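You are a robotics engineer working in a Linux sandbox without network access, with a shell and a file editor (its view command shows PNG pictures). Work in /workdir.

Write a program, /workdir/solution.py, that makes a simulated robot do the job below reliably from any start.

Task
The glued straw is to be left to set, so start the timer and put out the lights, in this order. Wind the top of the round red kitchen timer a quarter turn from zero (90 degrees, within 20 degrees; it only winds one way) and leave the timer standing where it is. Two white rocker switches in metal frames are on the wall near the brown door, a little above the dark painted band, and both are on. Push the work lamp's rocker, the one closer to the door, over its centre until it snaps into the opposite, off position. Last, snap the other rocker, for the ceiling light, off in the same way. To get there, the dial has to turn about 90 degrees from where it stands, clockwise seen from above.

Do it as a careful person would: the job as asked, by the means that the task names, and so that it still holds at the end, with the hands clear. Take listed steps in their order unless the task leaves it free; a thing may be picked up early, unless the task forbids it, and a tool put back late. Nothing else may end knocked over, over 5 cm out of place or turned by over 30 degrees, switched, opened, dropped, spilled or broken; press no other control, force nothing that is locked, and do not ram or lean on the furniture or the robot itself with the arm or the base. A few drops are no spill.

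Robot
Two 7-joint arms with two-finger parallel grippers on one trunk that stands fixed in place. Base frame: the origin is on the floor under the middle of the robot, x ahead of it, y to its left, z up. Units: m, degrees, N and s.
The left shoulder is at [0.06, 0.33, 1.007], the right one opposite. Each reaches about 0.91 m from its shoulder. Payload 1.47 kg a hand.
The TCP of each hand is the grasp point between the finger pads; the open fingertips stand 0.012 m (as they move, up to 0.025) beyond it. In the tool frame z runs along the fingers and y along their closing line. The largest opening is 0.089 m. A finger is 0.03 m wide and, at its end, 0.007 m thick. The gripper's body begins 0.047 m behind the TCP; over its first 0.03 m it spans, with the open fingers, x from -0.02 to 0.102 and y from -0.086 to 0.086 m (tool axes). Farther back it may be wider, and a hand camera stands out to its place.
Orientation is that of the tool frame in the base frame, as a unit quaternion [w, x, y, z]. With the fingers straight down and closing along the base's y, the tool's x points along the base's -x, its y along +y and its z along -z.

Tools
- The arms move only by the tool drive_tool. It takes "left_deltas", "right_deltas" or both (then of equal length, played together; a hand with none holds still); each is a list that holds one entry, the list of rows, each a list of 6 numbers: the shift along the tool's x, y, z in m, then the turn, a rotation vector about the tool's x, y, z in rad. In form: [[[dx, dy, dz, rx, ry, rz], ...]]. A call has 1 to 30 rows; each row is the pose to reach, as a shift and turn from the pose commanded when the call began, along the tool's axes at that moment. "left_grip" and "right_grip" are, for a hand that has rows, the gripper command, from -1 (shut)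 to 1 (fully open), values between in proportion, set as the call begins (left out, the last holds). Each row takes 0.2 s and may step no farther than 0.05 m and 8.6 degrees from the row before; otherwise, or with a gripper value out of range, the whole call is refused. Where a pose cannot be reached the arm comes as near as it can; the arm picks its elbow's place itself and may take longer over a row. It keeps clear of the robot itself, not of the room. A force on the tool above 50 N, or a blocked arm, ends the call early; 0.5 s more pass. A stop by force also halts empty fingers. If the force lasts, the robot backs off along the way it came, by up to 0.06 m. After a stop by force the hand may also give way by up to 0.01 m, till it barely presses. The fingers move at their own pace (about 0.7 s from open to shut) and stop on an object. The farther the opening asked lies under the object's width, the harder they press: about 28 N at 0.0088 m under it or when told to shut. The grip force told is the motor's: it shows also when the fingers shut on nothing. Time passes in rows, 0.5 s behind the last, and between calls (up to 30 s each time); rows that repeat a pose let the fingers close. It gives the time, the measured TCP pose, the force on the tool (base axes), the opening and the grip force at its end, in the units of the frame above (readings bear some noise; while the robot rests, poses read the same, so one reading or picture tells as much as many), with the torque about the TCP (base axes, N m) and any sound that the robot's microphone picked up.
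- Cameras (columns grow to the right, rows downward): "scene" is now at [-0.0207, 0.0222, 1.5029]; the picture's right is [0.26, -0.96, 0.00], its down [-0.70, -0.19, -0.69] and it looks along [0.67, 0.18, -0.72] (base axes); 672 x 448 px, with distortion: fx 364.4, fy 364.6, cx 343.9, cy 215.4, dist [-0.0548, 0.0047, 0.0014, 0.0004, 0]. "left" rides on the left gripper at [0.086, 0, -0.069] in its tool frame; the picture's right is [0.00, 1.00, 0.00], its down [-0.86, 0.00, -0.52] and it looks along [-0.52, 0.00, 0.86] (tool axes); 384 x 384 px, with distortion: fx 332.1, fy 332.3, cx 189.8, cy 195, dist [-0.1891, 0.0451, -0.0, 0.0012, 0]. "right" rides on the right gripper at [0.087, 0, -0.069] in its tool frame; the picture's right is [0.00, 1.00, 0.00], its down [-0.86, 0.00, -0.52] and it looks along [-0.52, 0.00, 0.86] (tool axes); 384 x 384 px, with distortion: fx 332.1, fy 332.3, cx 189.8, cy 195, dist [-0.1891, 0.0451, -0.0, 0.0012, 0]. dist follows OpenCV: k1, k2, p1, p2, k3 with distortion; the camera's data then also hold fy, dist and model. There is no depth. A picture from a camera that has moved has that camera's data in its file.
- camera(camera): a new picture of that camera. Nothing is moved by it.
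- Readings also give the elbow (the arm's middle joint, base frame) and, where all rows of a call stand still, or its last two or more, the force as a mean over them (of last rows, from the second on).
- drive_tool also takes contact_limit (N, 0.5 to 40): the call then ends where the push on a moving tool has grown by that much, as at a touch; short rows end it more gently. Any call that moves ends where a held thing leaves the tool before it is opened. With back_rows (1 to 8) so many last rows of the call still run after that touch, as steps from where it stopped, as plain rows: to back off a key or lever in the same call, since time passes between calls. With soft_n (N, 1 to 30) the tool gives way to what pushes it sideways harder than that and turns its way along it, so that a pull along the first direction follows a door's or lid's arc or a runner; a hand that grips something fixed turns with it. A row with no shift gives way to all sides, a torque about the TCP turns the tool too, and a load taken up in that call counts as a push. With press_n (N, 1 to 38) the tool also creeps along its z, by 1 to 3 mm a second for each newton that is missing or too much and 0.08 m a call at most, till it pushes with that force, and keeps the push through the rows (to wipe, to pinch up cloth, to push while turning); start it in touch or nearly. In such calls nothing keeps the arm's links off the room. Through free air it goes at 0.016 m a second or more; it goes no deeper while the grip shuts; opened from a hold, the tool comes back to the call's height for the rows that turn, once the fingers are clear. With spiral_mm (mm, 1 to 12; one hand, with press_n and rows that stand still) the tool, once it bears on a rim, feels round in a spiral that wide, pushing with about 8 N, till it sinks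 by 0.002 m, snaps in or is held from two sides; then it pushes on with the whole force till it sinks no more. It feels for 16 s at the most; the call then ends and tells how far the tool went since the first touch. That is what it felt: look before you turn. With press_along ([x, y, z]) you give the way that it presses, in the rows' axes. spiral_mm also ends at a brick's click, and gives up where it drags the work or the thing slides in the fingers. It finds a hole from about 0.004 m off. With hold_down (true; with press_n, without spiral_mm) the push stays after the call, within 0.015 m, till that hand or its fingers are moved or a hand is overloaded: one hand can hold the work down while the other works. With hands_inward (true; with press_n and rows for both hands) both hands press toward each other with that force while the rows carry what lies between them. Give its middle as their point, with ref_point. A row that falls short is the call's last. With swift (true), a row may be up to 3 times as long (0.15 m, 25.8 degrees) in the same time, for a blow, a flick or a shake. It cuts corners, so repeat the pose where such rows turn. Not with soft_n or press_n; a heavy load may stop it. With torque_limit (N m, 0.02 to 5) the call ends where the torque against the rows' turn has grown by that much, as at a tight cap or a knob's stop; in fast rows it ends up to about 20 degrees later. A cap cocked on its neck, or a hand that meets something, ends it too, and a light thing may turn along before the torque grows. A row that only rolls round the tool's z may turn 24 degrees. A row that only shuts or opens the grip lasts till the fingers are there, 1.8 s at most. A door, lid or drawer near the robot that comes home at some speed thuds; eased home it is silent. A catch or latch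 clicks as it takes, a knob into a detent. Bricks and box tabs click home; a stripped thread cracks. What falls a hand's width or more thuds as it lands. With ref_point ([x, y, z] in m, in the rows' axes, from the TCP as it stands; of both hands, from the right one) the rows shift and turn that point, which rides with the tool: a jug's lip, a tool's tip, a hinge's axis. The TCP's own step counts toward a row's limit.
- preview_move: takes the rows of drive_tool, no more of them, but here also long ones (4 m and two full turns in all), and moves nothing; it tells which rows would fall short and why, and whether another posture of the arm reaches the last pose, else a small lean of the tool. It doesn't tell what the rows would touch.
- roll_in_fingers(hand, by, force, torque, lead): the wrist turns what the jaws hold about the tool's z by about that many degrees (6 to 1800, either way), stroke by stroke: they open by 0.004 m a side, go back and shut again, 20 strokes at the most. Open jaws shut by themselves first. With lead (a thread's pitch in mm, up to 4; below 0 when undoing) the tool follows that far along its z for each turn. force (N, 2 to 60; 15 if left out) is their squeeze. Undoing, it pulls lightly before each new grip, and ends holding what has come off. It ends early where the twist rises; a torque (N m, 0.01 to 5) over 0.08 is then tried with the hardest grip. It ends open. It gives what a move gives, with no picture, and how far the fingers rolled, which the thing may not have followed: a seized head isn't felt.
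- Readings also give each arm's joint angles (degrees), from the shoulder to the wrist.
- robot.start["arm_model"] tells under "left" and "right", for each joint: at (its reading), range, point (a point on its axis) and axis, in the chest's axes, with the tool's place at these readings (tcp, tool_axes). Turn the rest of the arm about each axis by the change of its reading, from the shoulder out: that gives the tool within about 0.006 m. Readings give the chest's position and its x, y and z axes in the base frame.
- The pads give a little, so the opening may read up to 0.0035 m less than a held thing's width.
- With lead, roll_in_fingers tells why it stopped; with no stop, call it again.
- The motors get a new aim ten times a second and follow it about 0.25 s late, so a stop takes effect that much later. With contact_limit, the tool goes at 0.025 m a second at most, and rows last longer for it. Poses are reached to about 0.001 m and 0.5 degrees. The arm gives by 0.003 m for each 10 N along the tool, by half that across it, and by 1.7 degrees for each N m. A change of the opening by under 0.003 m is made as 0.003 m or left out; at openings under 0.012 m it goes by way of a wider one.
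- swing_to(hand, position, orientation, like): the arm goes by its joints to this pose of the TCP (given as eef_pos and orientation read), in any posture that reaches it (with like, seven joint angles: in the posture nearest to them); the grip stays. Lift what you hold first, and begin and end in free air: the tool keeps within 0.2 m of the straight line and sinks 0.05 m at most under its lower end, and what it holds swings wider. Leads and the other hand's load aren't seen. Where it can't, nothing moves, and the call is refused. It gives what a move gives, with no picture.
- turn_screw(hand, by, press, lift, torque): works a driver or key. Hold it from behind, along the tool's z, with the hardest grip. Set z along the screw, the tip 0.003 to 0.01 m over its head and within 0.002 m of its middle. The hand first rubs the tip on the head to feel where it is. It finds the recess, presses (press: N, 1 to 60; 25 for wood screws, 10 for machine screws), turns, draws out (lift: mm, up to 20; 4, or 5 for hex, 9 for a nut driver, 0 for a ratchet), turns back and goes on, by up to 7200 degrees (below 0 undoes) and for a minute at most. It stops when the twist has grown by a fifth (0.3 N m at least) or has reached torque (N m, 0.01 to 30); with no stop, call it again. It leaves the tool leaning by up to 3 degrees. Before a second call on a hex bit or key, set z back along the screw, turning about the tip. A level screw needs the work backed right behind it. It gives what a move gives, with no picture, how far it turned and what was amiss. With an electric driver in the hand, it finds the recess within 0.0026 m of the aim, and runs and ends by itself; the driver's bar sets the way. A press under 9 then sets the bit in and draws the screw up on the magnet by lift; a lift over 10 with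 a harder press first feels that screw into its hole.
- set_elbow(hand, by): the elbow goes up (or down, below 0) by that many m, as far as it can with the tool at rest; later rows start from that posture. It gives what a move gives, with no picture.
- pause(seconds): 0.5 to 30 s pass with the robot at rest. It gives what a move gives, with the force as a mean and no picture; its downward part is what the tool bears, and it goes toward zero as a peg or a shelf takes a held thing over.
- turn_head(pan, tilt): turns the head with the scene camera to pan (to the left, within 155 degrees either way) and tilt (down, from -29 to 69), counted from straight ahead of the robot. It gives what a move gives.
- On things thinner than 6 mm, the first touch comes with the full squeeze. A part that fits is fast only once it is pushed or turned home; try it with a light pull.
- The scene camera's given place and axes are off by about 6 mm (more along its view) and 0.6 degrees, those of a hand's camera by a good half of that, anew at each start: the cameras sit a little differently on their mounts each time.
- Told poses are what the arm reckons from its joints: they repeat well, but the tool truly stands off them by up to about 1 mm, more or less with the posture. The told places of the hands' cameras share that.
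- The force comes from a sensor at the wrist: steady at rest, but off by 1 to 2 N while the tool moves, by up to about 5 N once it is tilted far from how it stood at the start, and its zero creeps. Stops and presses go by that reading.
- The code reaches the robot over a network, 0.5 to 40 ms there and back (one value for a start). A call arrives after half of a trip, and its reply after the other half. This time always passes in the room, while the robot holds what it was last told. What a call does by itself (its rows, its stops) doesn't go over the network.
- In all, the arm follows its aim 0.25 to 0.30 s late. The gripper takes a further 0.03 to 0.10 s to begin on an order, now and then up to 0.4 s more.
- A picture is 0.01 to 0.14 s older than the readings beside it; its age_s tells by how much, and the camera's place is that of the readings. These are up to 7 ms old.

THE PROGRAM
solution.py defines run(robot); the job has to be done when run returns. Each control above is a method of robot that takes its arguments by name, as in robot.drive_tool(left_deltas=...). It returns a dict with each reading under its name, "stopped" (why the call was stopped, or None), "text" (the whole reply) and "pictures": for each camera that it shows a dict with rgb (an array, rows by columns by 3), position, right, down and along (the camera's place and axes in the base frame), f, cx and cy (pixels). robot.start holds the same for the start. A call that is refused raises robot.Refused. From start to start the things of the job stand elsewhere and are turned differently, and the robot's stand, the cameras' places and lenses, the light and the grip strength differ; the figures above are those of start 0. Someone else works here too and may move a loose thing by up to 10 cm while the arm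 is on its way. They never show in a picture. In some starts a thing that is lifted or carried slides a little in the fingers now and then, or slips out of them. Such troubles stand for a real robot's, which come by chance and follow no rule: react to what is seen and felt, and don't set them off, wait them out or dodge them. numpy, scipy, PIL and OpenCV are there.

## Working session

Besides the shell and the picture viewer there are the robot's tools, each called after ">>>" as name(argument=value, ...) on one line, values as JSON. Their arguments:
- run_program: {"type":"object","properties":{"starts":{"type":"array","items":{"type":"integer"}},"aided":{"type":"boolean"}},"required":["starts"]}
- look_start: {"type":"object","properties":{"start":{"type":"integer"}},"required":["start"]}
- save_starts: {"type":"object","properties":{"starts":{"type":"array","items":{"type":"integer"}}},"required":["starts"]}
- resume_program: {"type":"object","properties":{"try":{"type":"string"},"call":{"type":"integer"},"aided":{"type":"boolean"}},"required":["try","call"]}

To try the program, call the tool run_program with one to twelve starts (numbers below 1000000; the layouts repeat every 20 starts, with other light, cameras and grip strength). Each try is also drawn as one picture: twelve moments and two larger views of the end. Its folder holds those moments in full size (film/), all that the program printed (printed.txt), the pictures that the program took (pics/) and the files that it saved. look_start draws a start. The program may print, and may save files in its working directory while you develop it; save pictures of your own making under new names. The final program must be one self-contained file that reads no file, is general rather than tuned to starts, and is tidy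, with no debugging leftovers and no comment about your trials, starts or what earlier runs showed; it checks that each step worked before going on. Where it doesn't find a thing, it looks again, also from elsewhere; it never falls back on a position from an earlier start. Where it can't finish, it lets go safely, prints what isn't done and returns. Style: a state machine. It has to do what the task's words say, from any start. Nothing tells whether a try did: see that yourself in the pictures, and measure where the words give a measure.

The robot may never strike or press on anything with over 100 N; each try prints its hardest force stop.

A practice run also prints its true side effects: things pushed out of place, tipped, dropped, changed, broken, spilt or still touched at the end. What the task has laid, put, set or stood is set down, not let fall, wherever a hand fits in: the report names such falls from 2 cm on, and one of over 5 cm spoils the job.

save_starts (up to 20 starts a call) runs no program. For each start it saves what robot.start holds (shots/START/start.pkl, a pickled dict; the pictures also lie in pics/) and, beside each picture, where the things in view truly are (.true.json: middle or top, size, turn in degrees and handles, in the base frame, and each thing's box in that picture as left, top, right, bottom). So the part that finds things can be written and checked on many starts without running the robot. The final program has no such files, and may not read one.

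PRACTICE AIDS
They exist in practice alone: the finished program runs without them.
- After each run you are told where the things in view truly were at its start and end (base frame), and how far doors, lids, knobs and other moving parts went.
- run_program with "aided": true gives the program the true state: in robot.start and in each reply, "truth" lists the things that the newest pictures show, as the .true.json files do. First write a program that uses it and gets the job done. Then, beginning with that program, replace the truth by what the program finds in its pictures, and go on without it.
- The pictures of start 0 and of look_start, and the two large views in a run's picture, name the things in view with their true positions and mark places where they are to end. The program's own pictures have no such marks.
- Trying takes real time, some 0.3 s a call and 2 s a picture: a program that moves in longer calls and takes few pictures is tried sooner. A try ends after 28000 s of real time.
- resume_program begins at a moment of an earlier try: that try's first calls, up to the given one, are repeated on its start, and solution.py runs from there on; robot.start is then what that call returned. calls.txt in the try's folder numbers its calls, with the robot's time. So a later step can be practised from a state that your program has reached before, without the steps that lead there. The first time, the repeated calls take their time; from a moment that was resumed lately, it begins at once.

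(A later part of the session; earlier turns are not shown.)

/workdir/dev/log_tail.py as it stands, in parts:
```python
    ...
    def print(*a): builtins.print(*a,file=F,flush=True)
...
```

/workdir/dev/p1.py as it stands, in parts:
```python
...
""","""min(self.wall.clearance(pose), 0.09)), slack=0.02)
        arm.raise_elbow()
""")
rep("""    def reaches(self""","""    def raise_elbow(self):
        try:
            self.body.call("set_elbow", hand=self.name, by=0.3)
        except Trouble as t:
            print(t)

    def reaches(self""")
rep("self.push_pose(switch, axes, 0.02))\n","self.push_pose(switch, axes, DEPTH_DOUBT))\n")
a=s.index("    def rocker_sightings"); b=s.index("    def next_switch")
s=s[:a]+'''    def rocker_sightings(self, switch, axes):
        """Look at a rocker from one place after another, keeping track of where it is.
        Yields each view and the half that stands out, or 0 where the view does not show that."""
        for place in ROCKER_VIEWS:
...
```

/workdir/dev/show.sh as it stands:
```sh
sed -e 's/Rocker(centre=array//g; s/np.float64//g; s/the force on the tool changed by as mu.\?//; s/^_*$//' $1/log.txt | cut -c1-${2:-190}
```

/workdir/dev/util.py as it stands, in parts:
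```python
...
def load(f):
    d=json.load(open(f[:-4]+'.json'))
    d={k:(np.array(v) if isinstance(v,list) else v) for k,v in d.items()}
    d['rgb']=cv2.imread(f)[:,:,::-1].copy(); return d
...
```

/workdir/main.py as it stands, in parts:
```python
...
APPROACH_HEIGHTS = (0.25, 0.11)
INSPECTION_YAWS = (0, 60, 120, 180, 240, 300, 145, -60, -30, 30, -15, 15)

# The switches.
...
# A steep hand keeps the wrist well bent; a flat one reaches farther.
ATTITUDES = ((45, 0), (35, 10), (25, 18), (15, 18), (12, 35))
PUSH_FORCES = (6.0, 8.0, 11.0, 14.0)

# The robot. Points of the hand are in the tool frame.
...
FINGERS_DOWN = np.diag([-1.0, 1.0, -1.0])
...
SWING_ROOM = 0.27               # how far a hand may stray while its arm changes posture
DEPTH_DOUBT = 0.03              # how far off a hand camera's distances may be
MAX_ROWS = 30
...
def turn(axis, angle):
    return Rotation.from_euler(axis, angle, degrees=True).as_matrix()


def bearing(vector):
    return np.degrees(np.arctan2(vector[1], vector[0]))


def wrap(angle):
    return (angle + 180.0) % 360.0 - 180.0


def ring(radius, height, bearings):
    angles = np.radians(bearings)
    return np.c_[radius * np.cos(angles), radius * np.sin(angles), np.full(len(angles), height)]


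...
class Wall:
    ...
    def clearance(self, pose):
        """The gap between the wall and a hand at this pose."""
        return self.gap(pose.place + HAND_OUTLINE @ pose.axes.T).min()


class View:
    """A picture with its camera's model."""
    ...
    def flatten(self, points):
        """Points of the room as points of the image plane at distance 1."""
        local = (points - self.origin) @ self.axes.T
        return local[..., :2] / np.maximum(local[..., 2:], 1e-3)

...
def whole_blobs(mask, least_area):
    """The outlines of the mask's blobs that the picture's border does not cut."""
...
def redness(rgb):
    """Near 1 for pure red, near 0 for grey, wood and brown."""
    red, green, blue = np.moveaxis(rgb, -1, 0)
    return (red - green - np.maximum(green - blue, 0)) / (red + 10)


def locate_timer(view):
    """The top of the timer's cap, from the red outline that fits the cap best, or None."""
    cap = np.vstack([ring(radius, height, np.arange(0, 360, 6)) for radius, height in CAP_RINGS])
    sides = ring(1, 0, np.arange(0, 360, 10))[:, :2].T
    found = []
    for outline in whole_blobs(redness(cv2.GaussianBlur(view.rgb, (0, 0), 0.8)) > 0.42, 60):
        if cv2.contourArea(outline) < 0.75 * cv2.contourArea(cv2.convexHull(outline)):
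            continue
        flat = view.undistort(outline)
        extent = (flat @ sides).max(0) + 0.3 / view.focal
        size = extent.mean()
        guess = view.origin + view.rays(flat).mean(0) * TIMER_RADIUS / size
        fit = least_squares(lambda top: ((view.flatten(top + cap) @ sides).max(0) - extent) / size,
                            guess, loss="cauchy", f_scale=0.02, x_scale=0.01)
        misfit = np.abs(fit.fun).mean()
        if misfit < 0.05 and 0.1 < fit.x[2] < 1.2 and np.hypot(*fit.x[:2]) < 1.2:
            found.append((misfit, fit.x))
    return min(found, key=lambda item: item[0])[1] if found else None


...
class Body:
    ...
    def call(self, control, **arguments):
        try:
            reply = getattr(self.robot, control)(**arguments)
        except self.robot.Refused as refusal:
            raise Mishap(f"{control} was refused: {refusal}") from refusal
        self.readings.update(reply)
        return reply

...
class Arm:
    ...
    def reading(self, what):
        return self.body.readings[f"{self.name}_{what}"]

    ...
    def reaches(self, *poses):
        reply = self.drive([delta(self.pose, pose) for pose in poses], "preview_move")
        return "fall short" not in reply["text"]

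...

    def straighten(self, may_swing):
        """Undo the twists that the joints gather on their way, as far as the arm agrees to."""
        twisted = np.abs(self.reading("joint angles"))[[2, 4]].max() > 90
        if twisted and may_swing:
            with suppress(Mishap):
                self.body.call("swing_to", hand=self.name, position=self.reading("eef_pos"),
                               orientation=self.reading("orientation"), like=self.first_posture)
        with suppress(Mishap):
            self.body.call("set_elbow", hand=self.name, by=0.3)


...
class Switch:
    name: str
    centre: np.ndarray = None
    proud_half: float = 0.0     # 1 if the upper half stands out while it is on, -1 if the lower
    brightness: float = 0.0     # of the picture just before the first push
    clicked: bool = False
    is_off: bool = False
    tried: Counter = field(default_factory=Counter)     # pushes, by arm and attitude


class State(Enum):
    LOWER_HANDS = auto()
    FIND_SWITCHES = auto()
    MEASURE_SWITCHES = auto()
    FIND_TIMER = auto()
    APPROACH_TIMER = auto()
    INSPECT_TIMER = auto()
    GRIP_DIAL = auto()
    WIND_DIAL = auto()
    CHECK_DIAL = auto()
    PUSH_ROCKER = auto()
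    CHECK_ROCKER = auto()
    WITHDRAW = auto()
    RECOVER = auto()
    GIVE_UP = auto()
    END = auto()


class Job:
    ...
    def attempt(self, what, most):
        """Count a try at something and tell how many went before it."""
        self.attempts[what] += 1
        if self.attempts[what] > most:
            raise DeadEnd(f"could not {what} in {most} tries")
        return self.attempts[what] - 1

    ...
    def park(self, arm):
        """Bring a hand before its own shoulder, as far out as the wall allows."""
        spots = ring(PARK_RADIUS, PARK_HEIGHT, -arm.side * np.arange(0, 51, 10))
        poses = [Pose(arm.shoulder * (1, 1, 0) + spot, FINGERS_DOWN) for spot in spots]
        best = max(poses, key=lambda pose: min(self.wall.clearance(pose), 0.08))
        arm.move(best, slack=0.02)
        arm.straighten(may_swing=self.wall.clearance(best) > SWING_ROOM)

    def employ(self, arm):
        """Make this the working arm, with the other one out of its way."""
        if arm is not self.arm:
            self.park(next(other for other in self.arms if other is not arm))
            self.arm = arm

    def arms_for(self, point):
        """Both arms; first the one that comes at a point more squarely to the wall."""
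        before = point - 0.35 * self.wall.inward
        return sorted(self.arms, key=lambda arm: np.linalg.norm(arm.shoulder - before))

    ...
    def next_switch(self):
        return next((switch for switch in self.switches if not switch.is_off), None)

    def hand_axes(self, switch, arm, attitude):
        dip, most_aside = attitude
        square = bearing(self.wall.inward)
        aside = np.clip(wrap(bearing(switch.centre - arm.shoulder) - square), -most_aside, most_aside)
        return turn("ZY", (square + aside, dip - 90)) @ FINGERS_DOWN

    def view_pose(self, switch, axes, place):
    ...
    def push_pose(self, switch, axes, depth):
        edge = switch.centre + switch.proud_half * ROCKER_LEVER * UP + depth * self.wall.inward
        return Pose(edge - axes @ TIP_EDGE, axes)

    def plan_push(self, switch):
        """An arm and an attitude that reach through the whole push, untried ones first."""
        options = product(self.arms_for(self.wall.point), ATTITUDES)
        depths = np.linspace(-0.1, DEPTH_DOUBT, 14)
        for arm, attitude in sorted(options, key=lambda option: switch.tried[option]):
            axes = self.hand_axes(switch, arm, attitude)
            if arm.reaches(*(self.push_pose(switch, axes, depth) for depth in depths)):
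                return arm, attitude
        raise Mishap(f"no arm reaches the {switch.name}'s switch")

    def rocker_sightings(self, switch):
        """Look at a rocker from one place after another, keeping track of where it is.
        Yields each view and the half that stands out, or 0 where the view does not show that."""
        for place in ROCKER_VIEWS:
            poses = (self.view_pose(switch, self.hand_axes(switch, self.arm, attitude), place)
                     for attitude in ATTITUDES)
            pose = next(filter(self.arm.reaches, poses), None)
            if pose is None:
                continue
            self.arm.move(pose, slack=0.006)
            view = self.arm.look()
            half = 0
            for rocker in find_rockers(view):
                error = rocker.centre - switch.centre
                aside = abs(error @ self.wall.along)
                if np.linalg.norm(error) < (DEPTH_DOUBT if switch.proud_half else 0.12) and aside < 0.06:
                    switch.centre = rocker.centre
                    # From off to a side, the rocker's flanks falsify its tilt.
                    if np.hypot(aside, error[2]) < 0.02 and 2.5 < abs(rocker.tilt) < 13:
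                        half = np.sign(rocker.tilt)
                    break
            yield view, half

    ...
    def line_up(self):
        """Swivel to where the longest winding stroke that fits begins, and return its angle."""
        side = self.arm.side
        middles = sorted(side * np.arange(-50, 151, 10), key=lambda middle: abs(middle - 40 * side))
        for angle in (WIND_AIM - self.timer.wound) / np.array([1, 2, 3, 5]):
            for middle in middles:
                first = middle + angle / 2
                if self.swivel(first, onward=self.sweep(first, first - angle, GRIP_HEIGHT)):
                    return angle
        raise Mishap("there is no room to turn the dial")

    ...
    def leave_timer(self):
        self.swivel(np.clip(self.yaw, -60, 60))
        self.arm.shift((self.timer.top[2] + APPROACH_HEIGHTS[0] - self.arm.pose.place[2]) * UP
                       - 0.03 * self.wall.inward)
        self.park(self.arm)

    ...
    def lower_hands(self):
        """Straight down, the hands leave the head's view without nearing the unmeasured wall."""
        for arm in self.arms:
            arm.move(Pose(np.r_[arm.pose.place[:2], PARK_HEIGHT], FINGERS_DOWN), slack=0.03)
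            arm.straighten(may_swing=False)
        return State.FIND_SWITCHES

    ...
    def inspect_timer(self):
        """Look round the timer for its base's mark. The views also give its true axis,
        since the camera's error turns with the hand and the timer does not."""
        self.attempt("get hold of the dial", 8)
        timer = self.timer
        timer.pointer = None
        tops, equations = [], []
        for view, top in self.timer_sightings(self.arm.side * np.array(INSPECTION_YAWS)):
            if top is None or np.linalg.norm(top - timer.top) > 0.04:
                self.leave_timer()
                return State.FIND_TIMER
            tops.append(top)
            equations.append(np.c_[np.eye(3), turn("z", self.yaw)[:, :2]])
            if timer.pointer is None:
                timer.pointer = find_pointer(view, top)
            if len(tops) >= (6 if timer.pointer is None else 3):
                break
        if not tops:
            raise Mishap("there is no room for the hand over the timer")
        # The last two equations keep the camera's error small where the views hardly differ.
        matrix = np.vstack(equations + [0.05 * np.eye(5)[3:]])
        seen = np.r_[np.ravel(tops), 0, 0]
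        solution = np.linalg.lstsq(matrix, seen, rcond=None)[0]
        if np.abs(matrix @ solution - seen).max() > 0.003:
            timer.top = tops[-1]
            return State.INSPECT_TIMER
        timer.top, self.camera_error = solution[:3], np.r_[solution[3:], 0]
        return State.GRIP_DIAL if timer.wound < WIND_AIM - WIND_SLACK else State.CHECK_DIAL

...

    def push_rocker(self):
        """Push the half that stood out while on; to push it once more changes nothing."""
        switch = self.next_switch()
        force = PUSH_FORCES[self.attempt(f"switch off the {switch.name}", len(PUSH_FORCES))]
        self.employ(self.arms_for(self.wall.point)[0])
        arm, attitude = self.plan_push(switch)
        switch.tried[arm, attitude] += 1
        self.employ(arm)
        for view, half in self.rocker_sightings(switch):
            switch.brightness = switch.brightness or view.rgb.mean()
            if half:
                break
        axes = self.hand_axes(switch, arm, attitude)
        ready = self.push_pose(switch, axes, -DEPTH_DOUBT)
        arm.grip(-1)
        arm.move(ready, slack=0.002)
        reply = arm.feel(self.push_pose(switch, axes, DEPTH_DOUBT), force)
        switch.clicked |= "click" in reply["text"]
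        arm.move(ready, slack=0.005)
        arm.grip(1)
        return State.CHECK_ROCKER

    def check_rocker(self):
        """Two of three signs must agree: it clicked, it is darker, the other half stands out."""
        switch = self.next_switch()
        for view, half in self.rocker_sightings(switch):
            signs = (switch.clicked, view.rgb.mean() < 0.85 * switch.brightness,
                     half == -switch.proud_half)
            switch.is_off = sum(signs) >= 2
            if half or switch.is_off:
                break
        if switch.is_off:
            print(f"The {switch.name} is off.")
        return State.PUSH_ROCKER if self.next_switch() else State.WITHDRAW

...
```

```bash
cd /workdir && cat > /tmp/a.py <<'E'
import sys; sys.path.insert(0,'.'); sys.path.insert(0,'dev')
import main, util, cv2, numpy as np
o=[]
for f in ['039_left','050_left']:
    v=main.View(util.load(f'runs/006_start55/pics/{f}.png'))
    r=main.redness(cv2.GaussianBlur(v.rgb,(0,0),0.8))
    o.append(np.hstack([v.rgb[:,:,::-1],np.dstack([np.clip(r*255,0,255)]*3),np.dstack([(r>0.42)*255]*3)]))
cv2.imwrite('/tmp/m.png',np.vstack(o).astype(np.uint8))
E
python /tmp/a.py
```

```text
(no output)
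```

View /tmp/m.png

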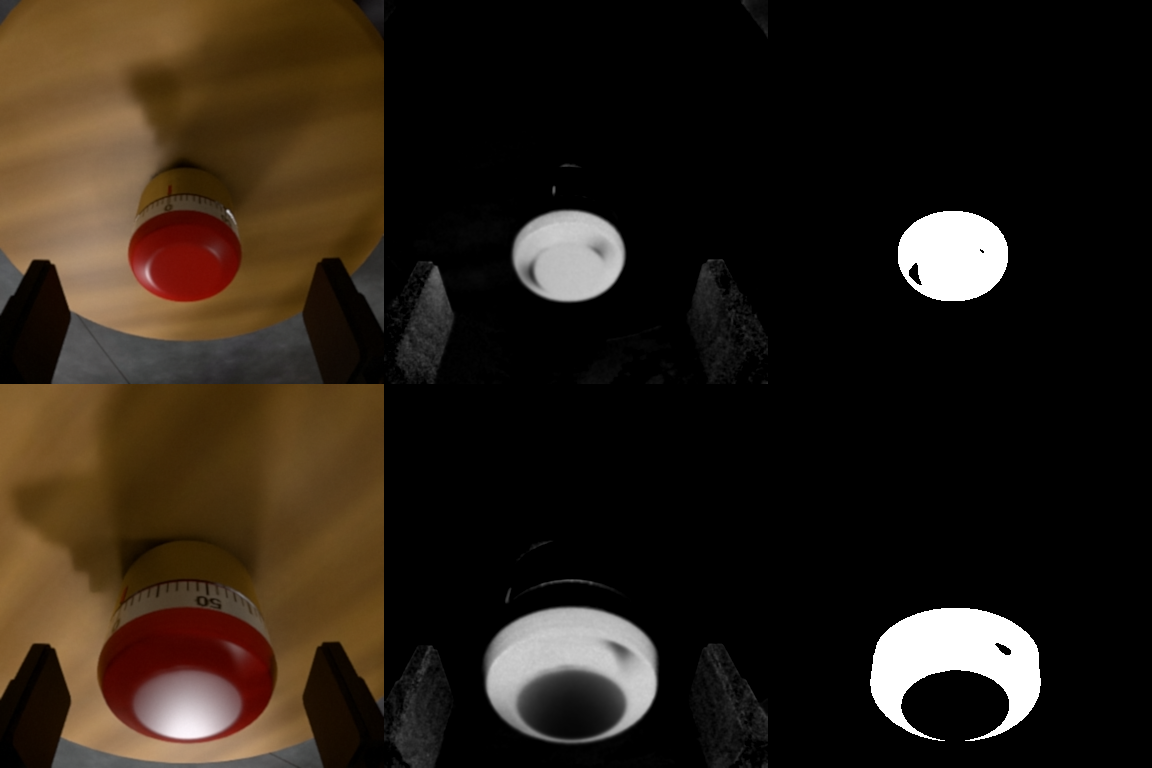

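```bash
cd /workdir && sh dev/show.sh runs/006_start33 230 | awk '/== MEASURE_SW/{f=1} /== FIND_TIMER/{f=0} /== CHECK_DIAL/{f=1} f' | head -120
```

```text
== MEASURE_SWITCHES 11.1
   r 7  [0.3361, -0.2815, 0.9297] [40, -41, -28, 155, -20, 65, -153] [-0.1, 0.1, 0.0] 0.0 0.0889 0.1   13.1
   set_elbow [15, -37, -5, 156, -3, 61, -167] [0.3359, -0.281, 0.9296] None 14.3
   l 16  [0.5373, -0.1365, 1.1628] [12, 8, 34, 97, -8, 31, -175] [-0.2, -0.9, -0.2] 0.08 0.0889 0.0   18.1
     find_rockers [([ 0.6599, -0.2348,  1.1411]), tilt=(5.884552497403247))]
   l 5  [0.5961, -0.1565, 1.1275] [16, 22, 31, 86, -16, 30, -173] [-0.3, -0.7, -0.2] 0.07 0.0889 0.0   19.7
     find_rockers [([ 0.6609, -0.2355,  1.141 ]), tilt=(6.451510386997365))]
   l 7  [0.675, -0.0502, 1.1382] [-19, 36, 67, 82, -36, 39, -176] [0.1, -0.6, -0.1] 0.04 0.0889 0.1   21.7
     find_rockers [([ 0.7664, -0.1293,  1.1406]), tilt=(6.145835483693974))]
   l 21  [0.3392, 0.3282, 0.928] [-122, 59, 131, 153, -41, 78, -142] [0.1, -0.7, 0.3] 0.0 0.0889 0.0   26.5
   swing_to [42, -47, -37, 155, -28, 68, -154] [0.3394, 0.3285, 0.9278] None 30.9
   set_elbow [21, -39, -19, 156, -13, 62, -168] [0.3392, 0.3285, 0.9274] None 32.0
== CHECK_DIAL 75.3
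   l 29  [0.4623, 0.0748, 0.5786] [162, -72, -133, 111, -85, 45, 38] [0.1, -0.5, 0.2] -0.01 0.0889 0.0   81.7
     locate_timer [0.4423 0.095  0.5239]
     find_pointer -45.57894281120819
The timer is wound by 94 degrees.
   l 17  [0.4414, 0.096, 0.5789] [157, -71, -132, 116, -89, 44, -33] [-0.3, -0.7, 0.5] 0.0 0.0889 0.1   85.7
   l 9  [0.4207, 0.1172, 0.7735] [134, -47, -103, 134, -63, 53, -45] [0.1, -0.7, 0.4] 0.0 0.0889 0.2   88.1
   l 14  [0.341, 0.3307, 0.9305] [73, -74, -55, 150, -52, 92, -131] [-0.1, -0.9, 0.3] 0.0 0.0889 0.1   91.4
   set_elbow [19, -38, -18, 155, -12, 63, -170] [0.3411, 0.3307, 0.9306] None 93.0
== PUSH_ROCKER 93.0
   PREVIEW left hand would fall short: row 5, 6, 7, 8, 9, 10, 11, 12, 13, 14 (row 5: joint 1 at its end (1 is at the shoulder); short by 0.005 m and 0.0 degrees; no clear posture reaches the last pose from here; it does with the t
   l 22  [0.5757, -0.1504, 1.1373] [165, -44, -96, 86, -65, 48, -148] [-0.4, -0.6, -0.2] 0.08 0.0889 0.0   99.0
     find_rockers [([ 0.6604, -0.235 ,  1.1411]), tilt=(5.966216017426361))]
   l 2 {'left_grip': -1} [0.5755, -0.1511, 1.1373] [165, -44, -96, 86, -65, 49, -148] [0.0, -0.5, 0.2] 0.04 0.0 20.2   100.6
   l 5  [0.6178, -0.1919, 1.1641] [175, -56, -92, 74, -86, 50, -144] [0.1, -0.6, 0.3] 0.05 0.0 20.2  ['left hand out of reach, approached as far as the arm can: row 4 (row 4: joint 1 at its end (1 is at the shoulder); short by 0.0
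   l 3  [0.618, -0.1919, 1.1632] [175, -56, -92, 74, -86, 50, -143] [-0.1, -0.9, 0.0] 0.09 0.0 20.3  ['left hand out of reach, approached as far as the arm can: row 2 (row 2: joint 1 at its end (1 is at the shoulder); short by 0.0
   l 3  [0.619, -0.192, 1.1633] [175, -57, -90, 74, -88, 52, -143] [-0.2, -0.9, 0.1] 0.09 0.0 20.4  ['left hand out of reach, approached as far as the arm can: row 2 (row 2: joint 1 at its end (1 is at the shoulder); short by 0.00
   l 30 {'contact_limit': 6.0} [0.619, -0.192, 1.1632] [175, -57, -90, 74, -88, 52, -143] [-0.3, -0.9, 0.1] 0.09 0.0 20.0  ['left hand out of reach, approached as far as the arm can: row 2 (row 2: joint 1 at its end (1 is at the s
   l 2 {'left_grip': 1} [0.6196, -0.1919, 1.1636] [175, -57, -90, 74, -88, 51, -143] [0.1, -1.1, -0.2] 0.08 0.0889 0.0   106.3
== CHECK_ROCKER 106.3
   l 5  [0.575, -0.1503, 1.1381] [165, -55, -84, 85, -79, 59, -145] [-0.2, -1.1, 0.1] 0.1 0.0889 0.0   107.9
     find_rockers [([ 0.6606, -0.2352,  1.1407]), tilt=(5.627083026526125))]
== PUSH_ROCKER 107.9
   PREVIEW left hand would fall short: row 5, 6, 7, 8, 9, 10, 11, 12, 13, 14 (row 5: joint 1 at its end (1 is at the shoulder); short by 0.005 m and 0.0 degrees; no clear posture reaches the last pose from here; it does with the t
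   PREVIEW left hand would fall short: row 11, 12, 13, 14 (row 11: joint 1 at its end (1 is at the shoulder); short by 0.012 m and 0.0 degrees; another posture of the arm reaches the last pose)
   PREVIEW left hand would fall short: row 12, 13, 14 (row 12: joint 1 at its end (1 is at the shoulder); short by 0.009 m and 0.0 degrees; another posture of the arm reaches the last pose)
   PREVIEW left hand would fall short: row 12, 13, 14 (row 12: joint 1 at its end (1 is at the shoulder); short by 0.006 m and 0.0 degrees; another posture of the arm reaches the last pose)
   PREVIEW right hand would fall short: row 1, 2, 3, 4, 5, 6, 7, 8, 9, 10, 11, 12, 13, 14 (row 1: the arm would meet the other arm; short by 0.093 m and 16.0 degrees; another posture of the arm reaches the last pose)
   PREVIEW right hand would fall short: row 1, 2, 3, 4, 5, 6, 7, 8, 9, 10, 11, 12, 13, 14 (row 1: the arm would meet the other arm; short by 0.058 m and 11.0 degrees; no clear posture reaches the last pose from here; it does with 
   PREVIEW right hand would fall short: row 1, 2, 3, 4, 5, 6, 7, 8, 9, 10, 11, 12, 13, 14 (row 1: the arm would meet the other arm; short by 0.013 m and 3.0 degrees; no clear posture reaches the last pose from here; it does with t
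   PREVIEW right hand would fall short: row 6, 7, 8, 9, 10, 11, 12, 13, 14 (row 6: the arm would meet the other arm; short by 0.006 m and 0.0 degrees; no clear posture reaches the last pose from here; it does with the tool turned 
   PREVIEW right hand would fall short: row 12, 13, 14 (row 12: the arm would meet the other arm; short by 0.004 m and 0.0 degrees; another posture of the arm reaches the last pose)
   PREVIEW left hand would fall short: row 8, 9, 10, 11, 12, 13, 14 (row 8: joint 1 at its end (1 is at the shoulder); short by 0.005 m and 0.0 degrees; another posture of the arm reaches the last pose)
In PUSH_ROCKER: no arm reaches the work lamp's switch.
== RECOVER 107.9
   l 2 {'left_grip': 1} [0.5747, -0.1506, 1.138] [165, -55, -84, 85, -79, 59, -145] [-0.3, -1.0, 0.2] 0.1 0.0889 0.1   109.2
   l 2 {'left_grip': 1} [0.5747, -0.1506, 1.138] [165, -55, -84, 85, -79, 59, -145] [-0.1, -0.7, 0.2] 0.06 0.0889 0.1   110.1
   l 22  [0.3394, 0.3305, 0.9309] [77, -80, -55, 149, -55, 98, -127] [0.1, -0.8, 0.5] 0.0 0.0889 0.0   115.1
   set_elbow [9, -37, -8, 155, -6, 62, -175] [0.3394, 0.3303, 0.9308] None 116.9
== PUSH_ROCKER 116.9
   PREVIEW left hand would fall short: row 5, 6, 7, 8, 9, 10, 11, 12, 13, 14 (row 5: joint 1 at its end (1 is at the shoulder); short by 0.004 m and 0.0 degrees; no clear posture reaches the last pose from here; it does with the t
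   l 22  [0.5742, -0.1501, 1.1393] [164, -45, -93, 86, -67, 50, -148] [-0.2, -0.6, -0.3] 0.06 0.0889 0.1   123.1
     find_rockers [([ 0.6603, -0.235 ,  1.1409]), tilt=(7.870189821134035))]
   l 2 {'left_grip': -1} [0.5742, -0.1499, 1.1392] [164, -45, -93, 86, -67, 50, -148] [-0.3, -0.8, -0.1] 0.08 0.0 23.2   124.7
   l 6  [0.6193, -0.1961, 1.1597] [173, -47, -106, 81, -90, 29, -129] [-0.4, -0.8, 0.1] 0.12 0.0 22.7   126.5
   l 30 {'contact_limit': 11.0} [0.6342, -0.2081, 1.1605] [175, -64, -89, 75, -105, 43, -134] [-0.3, -1.0, 0.0] 0.14 0.0 22.6  ['left hand out of reach, approached as far as the arm can: row 11 (row 11: joint 1 at its end (1 is at
   l 3  [0.6204, -0.1964, 1.1599] [171, -62, -88, 81, -105, 44, -132] [0.0, -1.3, 0.2] 0.13 0.0 23.3   130.3
   l 2 {'left_grip': 1} [0.6204, -0.1964, 1.1598] [171, -62, -88, 81, -106, 43, -132] [-0.1, -1.1, 0.0] 0.13 0.0889 0.0   131.9
== CHECK_ROCKER 131.9
   l 6  [0.5746, -0.1493, 1.1382] [165, -58, -81, 86, -83, 62, -144] [-0.2, -0.9, 0.2] 0.09 0.0889 0.1   133.7
     find_rockers [([ 0.6604, -0.2353,  1.141 ]), tilt=(6.071046229673351))]
== PUSH_ROCKER 133.7
   PREVIEW left hand would fall short: row 5, 6, 7, 8, 9, 10, 11, 12, 13, 14 (row 5: joint 1 at its end (1 is at the shoulder); short by 0.006 m and 0.0 degrees; no clear posture reaches the last pose from here; it does with the t
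   PREVIEW left hand would fall short: row 12, 13, 14 (row 12: joint 1 at its end (1 is at the shoulder); short by 0.01 m and 0.0 degrees; another posture of the arm reaches the last pose)
   PREVIEW left hand would fall short: row 12, 13, 14 (row 12: joint 1 at its end (1 is at the shoulder); short by 0.008 m and 0.0 degrees; another posture of the arm reaches the last pose)
   PREVIEW right hand would fall short: row 1, 2, 3, 4, 5, 6, 7, 8, 9, 10, 11, 12, 13, 14 (row 1: the arm would meet the other arm; short by 0.092 m and 16.0 degrees; another posture of the arm reaches the last pose)
   PREVIEW right hand would fall short: row 1, 2, 3, 4, 5, 6, 7, 8, 9, 10, 11, 12, 13, 14 (row 1: the arm would meet the other arm; short by 0.057 m and 10.0 degrees; no clear posture reaches the last pose from here; it does with 
   PREVIEW right hand would fall short: row 1, 2, 3, 4, 5, 6, 7, 8, 9, 10, 11, 12, 13, 14 (row 1: the arm would meet the other arm; short by 0.013 m and 3.0 degrees; no clear posture reaches the last pose from here; it does with t
   PREVIEW right hand would fall short: row 6, 7, 8, 9, 10, 11, 12, 13, 14 (row 6: the arm would meet the other arm; short by 0.005 m and 0.0 degrees; no clear posture reaches the last pose from here; it does with the tool turned 
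   PREVIEW right hand would fall short: row 12, 13, 14 (row 12: the arm would meet the other arm; short by 0.004 m and 0.0 degrees; another posture of the arm reaches the last pose)
   PREVIEW left hand would fall short: row 8, 9, 10, 11, 12, 13, 14 (row 8: joint 1 at its end (1 is at the shoulder); short by 0.005 m and 0.0 degrees; another posture of the arm reaches the last pose)
   PREVIEW left hand would fall short: row 11, 12, 13, 14 (row 11: joint 1 at its end (1 is at the shoulder); short by 0.012 m and 0.0 degrees; another posture of the arm reaches the last pose)
In PUSH_ROCKER: no arm reaches the work lamp's switch.
== RECOVER 133.7
   l 2 {'left_grip': 1} [0.5748, -0.1494, 1.1381] [165, -58, -81, 86, -83, 62, -144] [-0.1, -0.8, 0.1] 0.08 0.0889 0.1   134.9
   l 2 {'left_grip': 1} [0.5748, -0.1494, 1.1381] [165, -58, -81, 86, -83, 62, -144] [-0.1, -1.1, 0.2] 0.1 0.0889 0.0   135.9
   l 22  [0.3398, 0.3304, 0.9313] [80, -84, -56, 149, -56, 101, -126] [0.1, -0.8, 0.7] 0.0 0.0889 0.0   140.8
   set_elbow [21, -39, -20, 155, -13, 64, -168] [0.3393, 0.3302, 0.9315] None 142.5
== PUSH_ROCKER 142.5
In PUSH_ROCKER: could not switch off the work lamp in 4 tries.
== GIVE_UP 142.5
   l 2 {'left_grip': 1} [0.3396, 0.3304, 0.9314] [21, -39, -20, 155, -14, 63, -168] [-0.1, -0.8, 0.1] 0.0 0.0889 0.1   143.5
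   l 2 {'left_grip': 1} [0.3397, 0.3304, 0.9314] [21, -39, -20, 155, -14, 63, -168] [-0.2, -0.6, 0.3] 0.0 0.0889 0.0   144.4
Not done: switching off the work lamp, switching off the ceiling light.
```

```bash
cd /workdir && for r in runs/00[456]_*; do echo -n "$r: "; grep -E "press_n|contact_limit': 6" $r/log.txt | sed -E 's/^ *([lr]) [0-9]+ \{[^}]*\} (\[[^]]*\]) (\[[^]]*\]).*/\1 \2 \3/; s/([0-9]\.[0-9]{2})[0-9]*/\1/g; s/,//g' | tr '\n' '|' | cut -c1-200; echo; done; python - <<'E'
import pickle
s=pickle.load(open('shots/0/start.pkl','rb'))
print(s['arm_model']['left']['range'],s['arm_model']['right']['range'])
E
cat dev/kin.py
```

```text
runs/004_start0: 
runs/004_start13: 
runs/004_start15: 
runs/004_start19: 
runs/004_start5: 
runs/004_start7: 
runs/005_start21: 
runs/005_start22: 
runs/005_start23: 
runs/005_start24: 
runs/005_start27: 
runs/005_start31: 
runs/005_start33: 
runs/005_start35: 
runs/005_start36: 
runs/005_start37: 
runs/006_start33: l [0.44 0.09 0.52] [161 -78 -137 110 -95 42 -100]|l [0.61 -0.19 1.16] [175 -57 -90 74 -88 52 -143]|

runs/006_start39: r [0.49 -0.01 0.52] [48 68 -11 95 31 20 -78]|r [0.80 -0.10 1.16] [18 28 -1 73 -14 24 -162]|r [0.80 0.03 1.16] [25 40 2 60 -32 17 -147]|

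runs/006_start42: r [0.49 -0.14 0.52] [30 62 -3 112 24 7 -87]|l [0.65 -0.04 1.17] [26 22 18 72 -42 56 -125]|l [0.65 0.10 1.17] [18 4 7 98 -29 40 -139]|

runs/006_start45: r [0.43 -0.01 0.52] [50 63 -6 108 30 11 -75]|r [0.55 -0.10 1.17] [12 -14 17 115 -26 41 -136]|r [0.55 0.04 1.17] [12 7 38 92 -45 57 -114]|

runs/006_start48: l [0.44 0.08 0.52] [32 60 0 116 -6 3 -150]|l [0.60 -0.05 1.17] [24 15 24 81 -45 58 -119]|l [0.60 0.09 1.17] [19 -4 9 106 -30 42 -135]|

runs/006_start55: 
[[-175.0, 175.0], [-116.0, 118.0], [-175.0, 175.0], [-3.0, 181.0], [-175.0, 175.0], [-95.0, 178.0], [-175.0, 175.0]] [[-175.0, 175.0], [-116.0, 118.0], [-175.0, 175.0], [-3.0, 181.0], [-175.0, 175.0], [-95.0, 178.0], [-175.0, 175.0]]
import sys; sys.path[:0]=['.']
import pickle, numpy as np, json, main as M
from scipy.spatial.transform import Rotation as R
from scipy.optimize import least_squares
AM=pickle.load(open('shots/0/start.pkl','rb'))['arm_model']
def fk(h,q):
    m=AM[h]; p=np.array(m['tcp']); A=np.array(m['tool_axes']).T
    for i in range(6,-1,-1):
        r=R.from_rotvec(np.array(m['axis'][i])*np.radians(q[i]-m['at'][i])).as_matrix(); o=np.array(m['point'][i])
        p=o+r@(p-o); A=r@A
    return p+[0,0,1.007],A
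def ik(h,p,A):
    def f(q):
        a,b=fk(h,q); return np.r_[(a-p)*1000,R.from_matrix(b.T@A).as_rotvec()*300,q[2]*0.02]
    o=least_squares(f,[40,10,0,100,0,50,-140.],max_nfev=60); return o.x,np.abs(o.fun[:6]).max()
if __name__=='__main__':
  for s,h in [(5,'right'),(2,'left'),(13,'left'),(19,'right'),(19,'left')]:
    for t in json.load(open(f'shots/{s}/pics/000_scene.true.json'))['things'][1:3]:
        sq=M.bearing(np.array(t['axis']))+90; n=M.ring(1,0,[sq])[0]; c=np.array(t['centre'])
        L=M.wrap(M.bearing(c-np.array(AM[h]['point'][0]))-sq)
        o=[]
        for dip,lean,back in [(45,0,0.10),(45,0,0),(35,10,0),(25,20,0),(15,25,0)]:
            A=M.turn('ZY',(sq+np.clip(L,-lean,lean),dip-90))@M.FINGERS_DOWN
            q,e=ik(h,c-back*n-0.024*A[:,2]+[0,0,0.01],A)
            o.append('%4d %4d %4d %4d %s'%(q[1],q[3],q[4],q[5],'ok' if e<1 else 'XX'))
        print(s,h[0],t['name'][:4],' | '.join(o))grep: runs/004_start0/log.txt: No such file or directory
grep: runs/004_start13/log.txt: No such file or directory
grep: runs/004_start15/log.txt: No such file or directory
grep: runs/004_start19/log.txt: No such file or directory
grep: runs/004_start5/log.txt: No such file or directory
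grep: runs/004_start7/log.txt: No such file or directory
grep: runs/005_start21/log.txt: No such file or directory
grep: runs/005_start22/log.txt: No such file or directory
grep: runs/005_start23/log.txt: No such file or directory
grep: runs/005_start24/log.txt: No such file or directory
grep: runs/005_start27/log.txt: No such file or directory
grep: runs/005_start31/log.txt: No such file or directory
grep: runs/005_start33/log.txt: No such file or directory
grep: runs/005_start35/log.txt: No such file or directory
grep: runs/005_start36/log.txt: No such file or directory
grep: runs/005_start37/log.txt: No such file or directory
```

```bash
cd /workdir && cat > /tmp/p.py <<'E'
s=open('main.py').read()
def rep(a,b,n=1):
    global s
    assert s.count(a)==n,(a,s.count(a))
    s=s.replace(a,b)
rep('''    for outline in whole_blobs(redness(cv2.GaussianBlur(view.rgb, (0, 0), 0.8)) > 0.42, 60):
        if cv2.contourArea(outline) < 0.75 * cv2.contourArea(cv2.convexHull(outline)):
            continue
''','''    for outline in whole_blobs(redness(cv2.GaussianBlur(view.rgb, (0, 0), 0.8)) > 0.42, 60):
        # A glare may take a large bite out of the red, so only the outline's extent is fitted.
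        if cv2.contourArea(outline) < 0.4 * cv2.contourArea(cv2.convexHull(outline)):
            continue
''')
rep('''    def straighten(self, may_swing):
        """Undo the twists that the joints gather on their way, as far as the arm agrees to."""
        twisted = np.abs(self.reading("joint angles"))[[2, 4]].max() > 90
        if twisted and may_swing:
            with suppress(Mishap):
                self.body.call("swing_to", hand=self.name, position=self.reading("eef_pos"),
                               orientation=self.reading("orientation"), like=self.first_posture)
        with suppress(Mishap):
            self.body.call("set_elbow", hand=self.name, by=0.3)
''','''    def raise_elbow(self):
        """An elbow that has sagged to the side brings the shoulder to the end of its range."""
        with suppress(Mishap):
            self.body.call("set_elbow", hand=self.name, by=0.3)

    def untwist(self):
        """Undo the twists that the joints gather on their way; this needs SWING_ROOM."""
        if np.abs(self.reading("joint angles"))[[2, 4]].max() > 90:
            with suppress(Mishap):
                self.body.call("swing_to", hand=self.name, position=self.reading("eef_pos"),
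                               orientation=self.reading("orientation"), like=self.first_posture)
''')
rep('''        arm.straighten(may_swing=self.wall.clearance(best) > SWING_ROOM)
''','''        if self.wall.clearance(best) > SWING_ROOM:
            arm.untwist()
        arm.raise_elbow()
''')
rep("arm.straighten(may_swing=False)","arm.raise_elbow()")
rep('''    tried: Counter = field(default_factory=Counter)     # pushes, by arm and attitude
''','''    tried: Counter = field(default_factory=Counter)     # how often, by arm and by attitude
''')
rep('''    PUSH_ROCKER = auto()
''','''    FACE_ROCKER = auto()
    PUSH_ROCKER = auto()
''')
rep('''    def hand_axes(self, switch, arm, attitude):
        dip, most_aside = attitude
        square = bearing(self.wall.inward)
        aside = np.clip(wrap(bearing(switch.centre - arm.shoulder) - square), -most_aside, most_aside)
        return turn("ZY", (square + aside, dip - 90)) @ FINGERS_DOWN
''','''    def hand_axes(self, switch, attitude):
        dip, most_aside = attitude
        square = bearing(self.wall.inward)
        easiest = bearing(switch.centre - self.arm.shoulder) + EASY_YAW * self.arm.side
        aside = np.clip(wrap(easiest - square), -most_aside, most_aside)
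        return turn("ZY", (square + aside, dip - 90)) @ FINGERS_DOWN
''')
rep('''ATTITUDES = ((45, 0), (35, 10), (25, 18), (15, 18), (12, 35))
''','''ATTITUDES = ((45, 0), (35, 10), (25, 18), (15, 18), (12, 35))
EASY_YAW = 10                   # outward from the arm's line, this keeps the wrist off its end stop
''')
a=s.index('    def plan_push(self, switch):'); b=s.index('    def rocker_sightings')
s=s[:a]+'''    def plan_push(self, switch):
        """The hand's axes for an attitude that reaches through the whole push, or None."""
        depths = np.linspace(-2 * DEPTH_DOUBT, DEPTH_DOUBT, MAX_ROWS)
        for attitude in sorted(ATTITUDES, key=lambda attitude: switch.tried[self.arm, attitude]):
            axes = self.hand_axes(switch, attitude)
            if self.arm.reaches(*(self.push_pose(switch, axes, depth) for depth in depths)):
                switch.tried[self.arm, attitude] += 1
                return axes
        return None

'''+s[b:]
rep("self.hand_axes(switch, self.arm, attitude), place)","self.hand_axes(switch, attitude), place)")
a=s.index('    def push_rocker(self):'); b=s.index('        ready = self.push_pose')
s=s[:a]+'''    def face_rocker(self):
        """Bring a hand before the next rocker and take aim. The arms take two tries in turn."""
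        switch = self.next_switch()
        tries = self.attempt(f"reach the {switch.name}'s switch", 8)
        self.employ(self.arms_for(self.wall.point)[tries // 2 % 2])
        if tries:
            self.park(self.arm)
        for view, half in self.rocker_sightings(switch):
            switch.brightness = switch.brightness or view.rgb.mean()
            if half:
                break
        self.arm.raise_elbow()
        return State.PUSH_ROCKER if switch.brightness else State.FACE_ROCKER

    def push_rocker(self):
        """Push the half that stood out while on; to push it once more changes nothing."""
        arm, switch = self.arm, self.next_switch()
        axes = self.plan_push(switch)
        if axes is None:
            return State.FACE_ROCKER
        force = PUSH_FORCES[self.attempt(f"switch off the {switch.name}", len(PUSH_FORCES))]
'''+s[b:]
rep('''        self.leave_timer()
        return State.PUSH_ROCKER
''','''        self.leave_timer()
        return State.FACE_ROCKER
''')
rep("return State.PUSH_ROCKER if self.next_switch()","return State.FACE_ROCKER if self.next_switch()",2)
rep("# how often, by arm and by attitude","# pushes, by arm and attitude")
rep("PUSH_FORCES = (6.0, 8.0, 11.0, 14.0)","PUSH_FORCES = (6.0, 7.0, 8.0, 11.0, 14.0)")
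rep('''        middles = sorted(side * np.arange(-50, 151, 10), key=lambda middle: abs(middle - 40 * side))
''','''        wish = GRIP_YAWS[self.attempt("get hold of the dial", 10) % len(GRIP_YAWS)]
        middles = side * np.array(sorted(range(-50, 151, 10), key=lambda middle: abs(middle - wish)))
''')
rep('''        self.attempt("get hold of the dial", 8)
''','''        self.attempt("get a steady view of the timer", 10)
''')
rep('''INSPECTION_YAWS = (0, 60, 120, 180, 240, 300, 145, -60, -30, 30, -15, 15)
''','''# Yaws of the hand over the timer, counted toward its arm's side.
INSPECTION_YAWS = (0, 60, 120, 180, 240, 300, 145, -60, -30, 30, -15, 15)
GRIP_YAWS = (40, 80, 10, 120)   # at the middle of a stroke, one try after another
''')
open('main.py','w').write(s)
E
python /tmp/p.py && cat main.py dev/log_tail.py > solution.py
cat > dev/t2.py <<'E'
import sys; sys.path[:0]=['.','dev']
import main as M, util, glob, json, numpy as np, re, cv2
from multiprocessing import Pool
def job(f):
    s=int(re.search(r'(?:start|shots/)(\d+)',f).group(1))%20
    v=M.View(util.load(f)); r=M.locate_timer(v)
    t=TR[s]
    fl=v.flatten(t+M.ring(0.033,0,[0,90,180,270]))*v.focal+v.matrix[:2,2]
    inview=(fl>8).all() and (fl<np.array(v.rgb.shape[1::-1])-8).all() and (t-v.origin)@v.axes[2]>0
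    return f,inview,None if r is None else r-t
TR={}
for s in range(20):
    for j in glob.glob(f'shots/{s}/pics/*.true.json'):
        for t in json.load(open(j))['things']:
            if 'timer' in t['name']: TR[s]=np.r_[t['centre'][:2],0.525]
if __name__=='__main__':
    fs=[f for p in sys.argv[1:] for f in sorted(glob.glob(p+'/pics/*.png')) if int(re.search(r'(?:start|shots/)(\d+)',f).group(1))%20 in TR]
    print(len(fs),sorted(set(range(20))-set(TR)))
    n=0
    for f,iv,e in Pool(4).map(job,fs):
        n+=e is not None
        if (e is None and iv and '000_' not in f) or (e is not None and np.linalg.norm(e)>(0.08 if 'scene' in f or '000_' in f else 0.015)): print(f,iv,e)
    print(n)
E
python dev/t2.py 'runs/*' 'shots/*' | tail -30
```

```text
0 [0, 1, 2, 3, 4, 5, 6, 7, 8, 9, 10, 11, 12, 13, 14, 15, 16, 17, 18, 19]
0
```

>>> run_program(starts=[33,55,53,59])

```text
start 33: the program ran to its end; ended at 190 s after 137 calls; force stops 0; side effects: none; picture: runs/007_start33/film.png
truly, at the start (base frame, m): dial middle [0.441, 0.097, 0.511], turned to 0.0 degrees (shut 0.0, open 355.0); work lamp switch rocker middle [0.661, -0.237, 1.143], turned to 7.0 degrees (shut -7.0, open 7.0); ceiling light switch rocker middle [0.768, -0.131, 1.143], turned to 7.0 degrees (shut -7.0, open 7.0)
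truly, at the end (base frame, m): dial middle [0.442, 0.096, 0.511], turned to 81.8 degrees (shut 0.0, open 355.0); work lamp switch rocker middle [0.661, -0.237, 1.143], turned to -7.0 degrees (shut -7.0, open 7.0); ceiling light switch rocker middle [0.768, -0.131, 1.143], turned to -7.0 degrees (shut -7.0, open 7.0)
truly, parts that move: dial turns from 0 (shut) to 355 (open) degrees: 0 at the start, 0 to 93.9 on the way, 81.8 at the end; work lamp switch rocker turns from -7 (shut) to 7 (open) degrees: 7 at the start, -7 to 7 on the way, -7 at the end; ceiling light switch rocker turns from -7 (shut) to 7 (open) degrees: 7 at the start, -7 to 7 on the way, -7 at the end
The timer is wound by 94 degrees.
The work lamp is off.
The ceiling light is off.
The job is done.

start 55: the program ran to its end; ended at 121 s after 84 calls; force stops 0; side effects: none; picture: runs/007_start55/film.png
truly, at the start (base frame, m): dial middle [0.441, 0.097, 0.511], turned to 0.0 degrees (shut 0.0, open 355.0); work lamp switch rocker middle [0.591, -0.167, 1.143], turned to 7.0 degrees (shut -7.0, open 7.0); ceiling light switch rocker middle [0.697, -0.061, 1.143], turned to 7.0 degrees (shut -7.0, open 7.0)
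truly, at the end (base frame, m): dial middle [0.442, 0.096, 0.511], turned to 87.4 degrees (shut 0.0, open 355.0); work lamp switch rocker middle [0.591, -0.167, 1.143], turned to -7.0 degrees (shut -7.0, open 7.0); ceiling light switch rocker middle [0.697, -0.061, 1.143], turned to -7.0 degrees (shut -7.0, open 7.0)
truly, parts that move: dial turns from 0 (shut) to 355 (open) degrees: 0 at the start, 0 to 93.3 on the way, 87.4 at the end; work lamp switch rocker turns from -7 (shut) to 7 (open) degrees: 7 at the start, -7 to 7 on the way, -7 at the end; ceiling light switch rocker turns from -7 (shut) to 7 (open) degrees: 7 at the start, -7 to 7 on the way, -7 at the end
The timer is wound by 93 degrees.
The work lamp is off.
The ceiling light is off.
The job is done.

start 53: the program ran to its end; ended at 133 s after 88 calls; force stops 0; side effects: none; picture: runs/007_start53/film.png
truly, at the start (base frame, m): dial middle [0.441, 0.097, 0.511], turned to 0.0 degrees (shut 0.0, open 355.0); work lamp switch rocker middle [0.662, -0.237, 1.143], turned to 7.0 degrees (shut -7.0, open 7.0); ceiling light switch rocker middle [0.768, -0.131, 1.143], turned to 7.0 degrees (shut -7.0, open 7.0)
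truly, at the end (base frame, m): dial middle [0.442, 0.097, 0.511], turned to 87.6 degrees (shut 0.0, open 355.0); work lamp switch rocker middle [0.662, -0.237, 1.143], turned to -7.0 degrees (shut -7.0, open 7.0); ceiling light switch rocker middle [0.768, -0.131, 1.143], turned to -7.0 degrees (shut -7.0, open 7.0)
truly, parts that move: dial turns from 0 (shut) to 355 (open) degrees: 0 at the start, 0 to 94.4 on the way, 87.6 at the end; work lamp switch rocker turns from -7 (shut) to 7 (open) degrees: 7 at the start, -7 to 7 on the way, -7 at the end; ceiling light switch rocker turns from -7 (shut) to 7 (open) degrees: 7 at the start, -7 to 7 on the way, -7 at the end
The timer is wound by 94 degrees.
The work lamp is off.
The ceiling light is off.
The job is done.

start 59: the program ran to its end; ended at 136 s after 88 calls; force stops 0; side effects: none; picture: runs/007_start59/film.png
truly, at the start (base frame, m): dial middle [0.497, -0.02, 0.511], turned to 0.0 degrees (shut 0.0, open 355.0); work lamp switch rocker middle [0.836, -0.1, 1.143], turned to 7.0 degrees (shut -7.0, open 7.0); ceiling light switch rocker middle [0.836, 0.05, 1.143], turned to 7.0 degrees (shut -7.0, open 7.0)
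truly, at the end (base frame, m): dial middle [0.499, -0.019, 0.511], turned to 88.3 degrees (shut 0.0, open 355.0); work lamp switch rocker middle [0.836, -0.1, 1.143], turned to -7.0 degrees (shut -7.0, open 7.0); ceiling light switch rocker middle [0.836, 0.05, 1.143], turned to -7.0 degrees (shut -7.0, open 7.0)
truly, parts that move: dial turns from 0 (shut) to 355 (open) degrees: 0 at the start, 0 to 94.5 on the way, 88.3 at the end; work lamp switch rocker turns from -7 (shut) to 7 (open) degrees: 7 at the start, -7 to 7 on the way, -7 at the end; ceiling light switch rocker turns from -7 (shut) to 7 (open) degrees: 7 at the start, -7 to 7 on the way, -7 at the end
The timer is wound by 95 degrees.
The work lamp is off.
The ceiling light is off.
The job is done.
```

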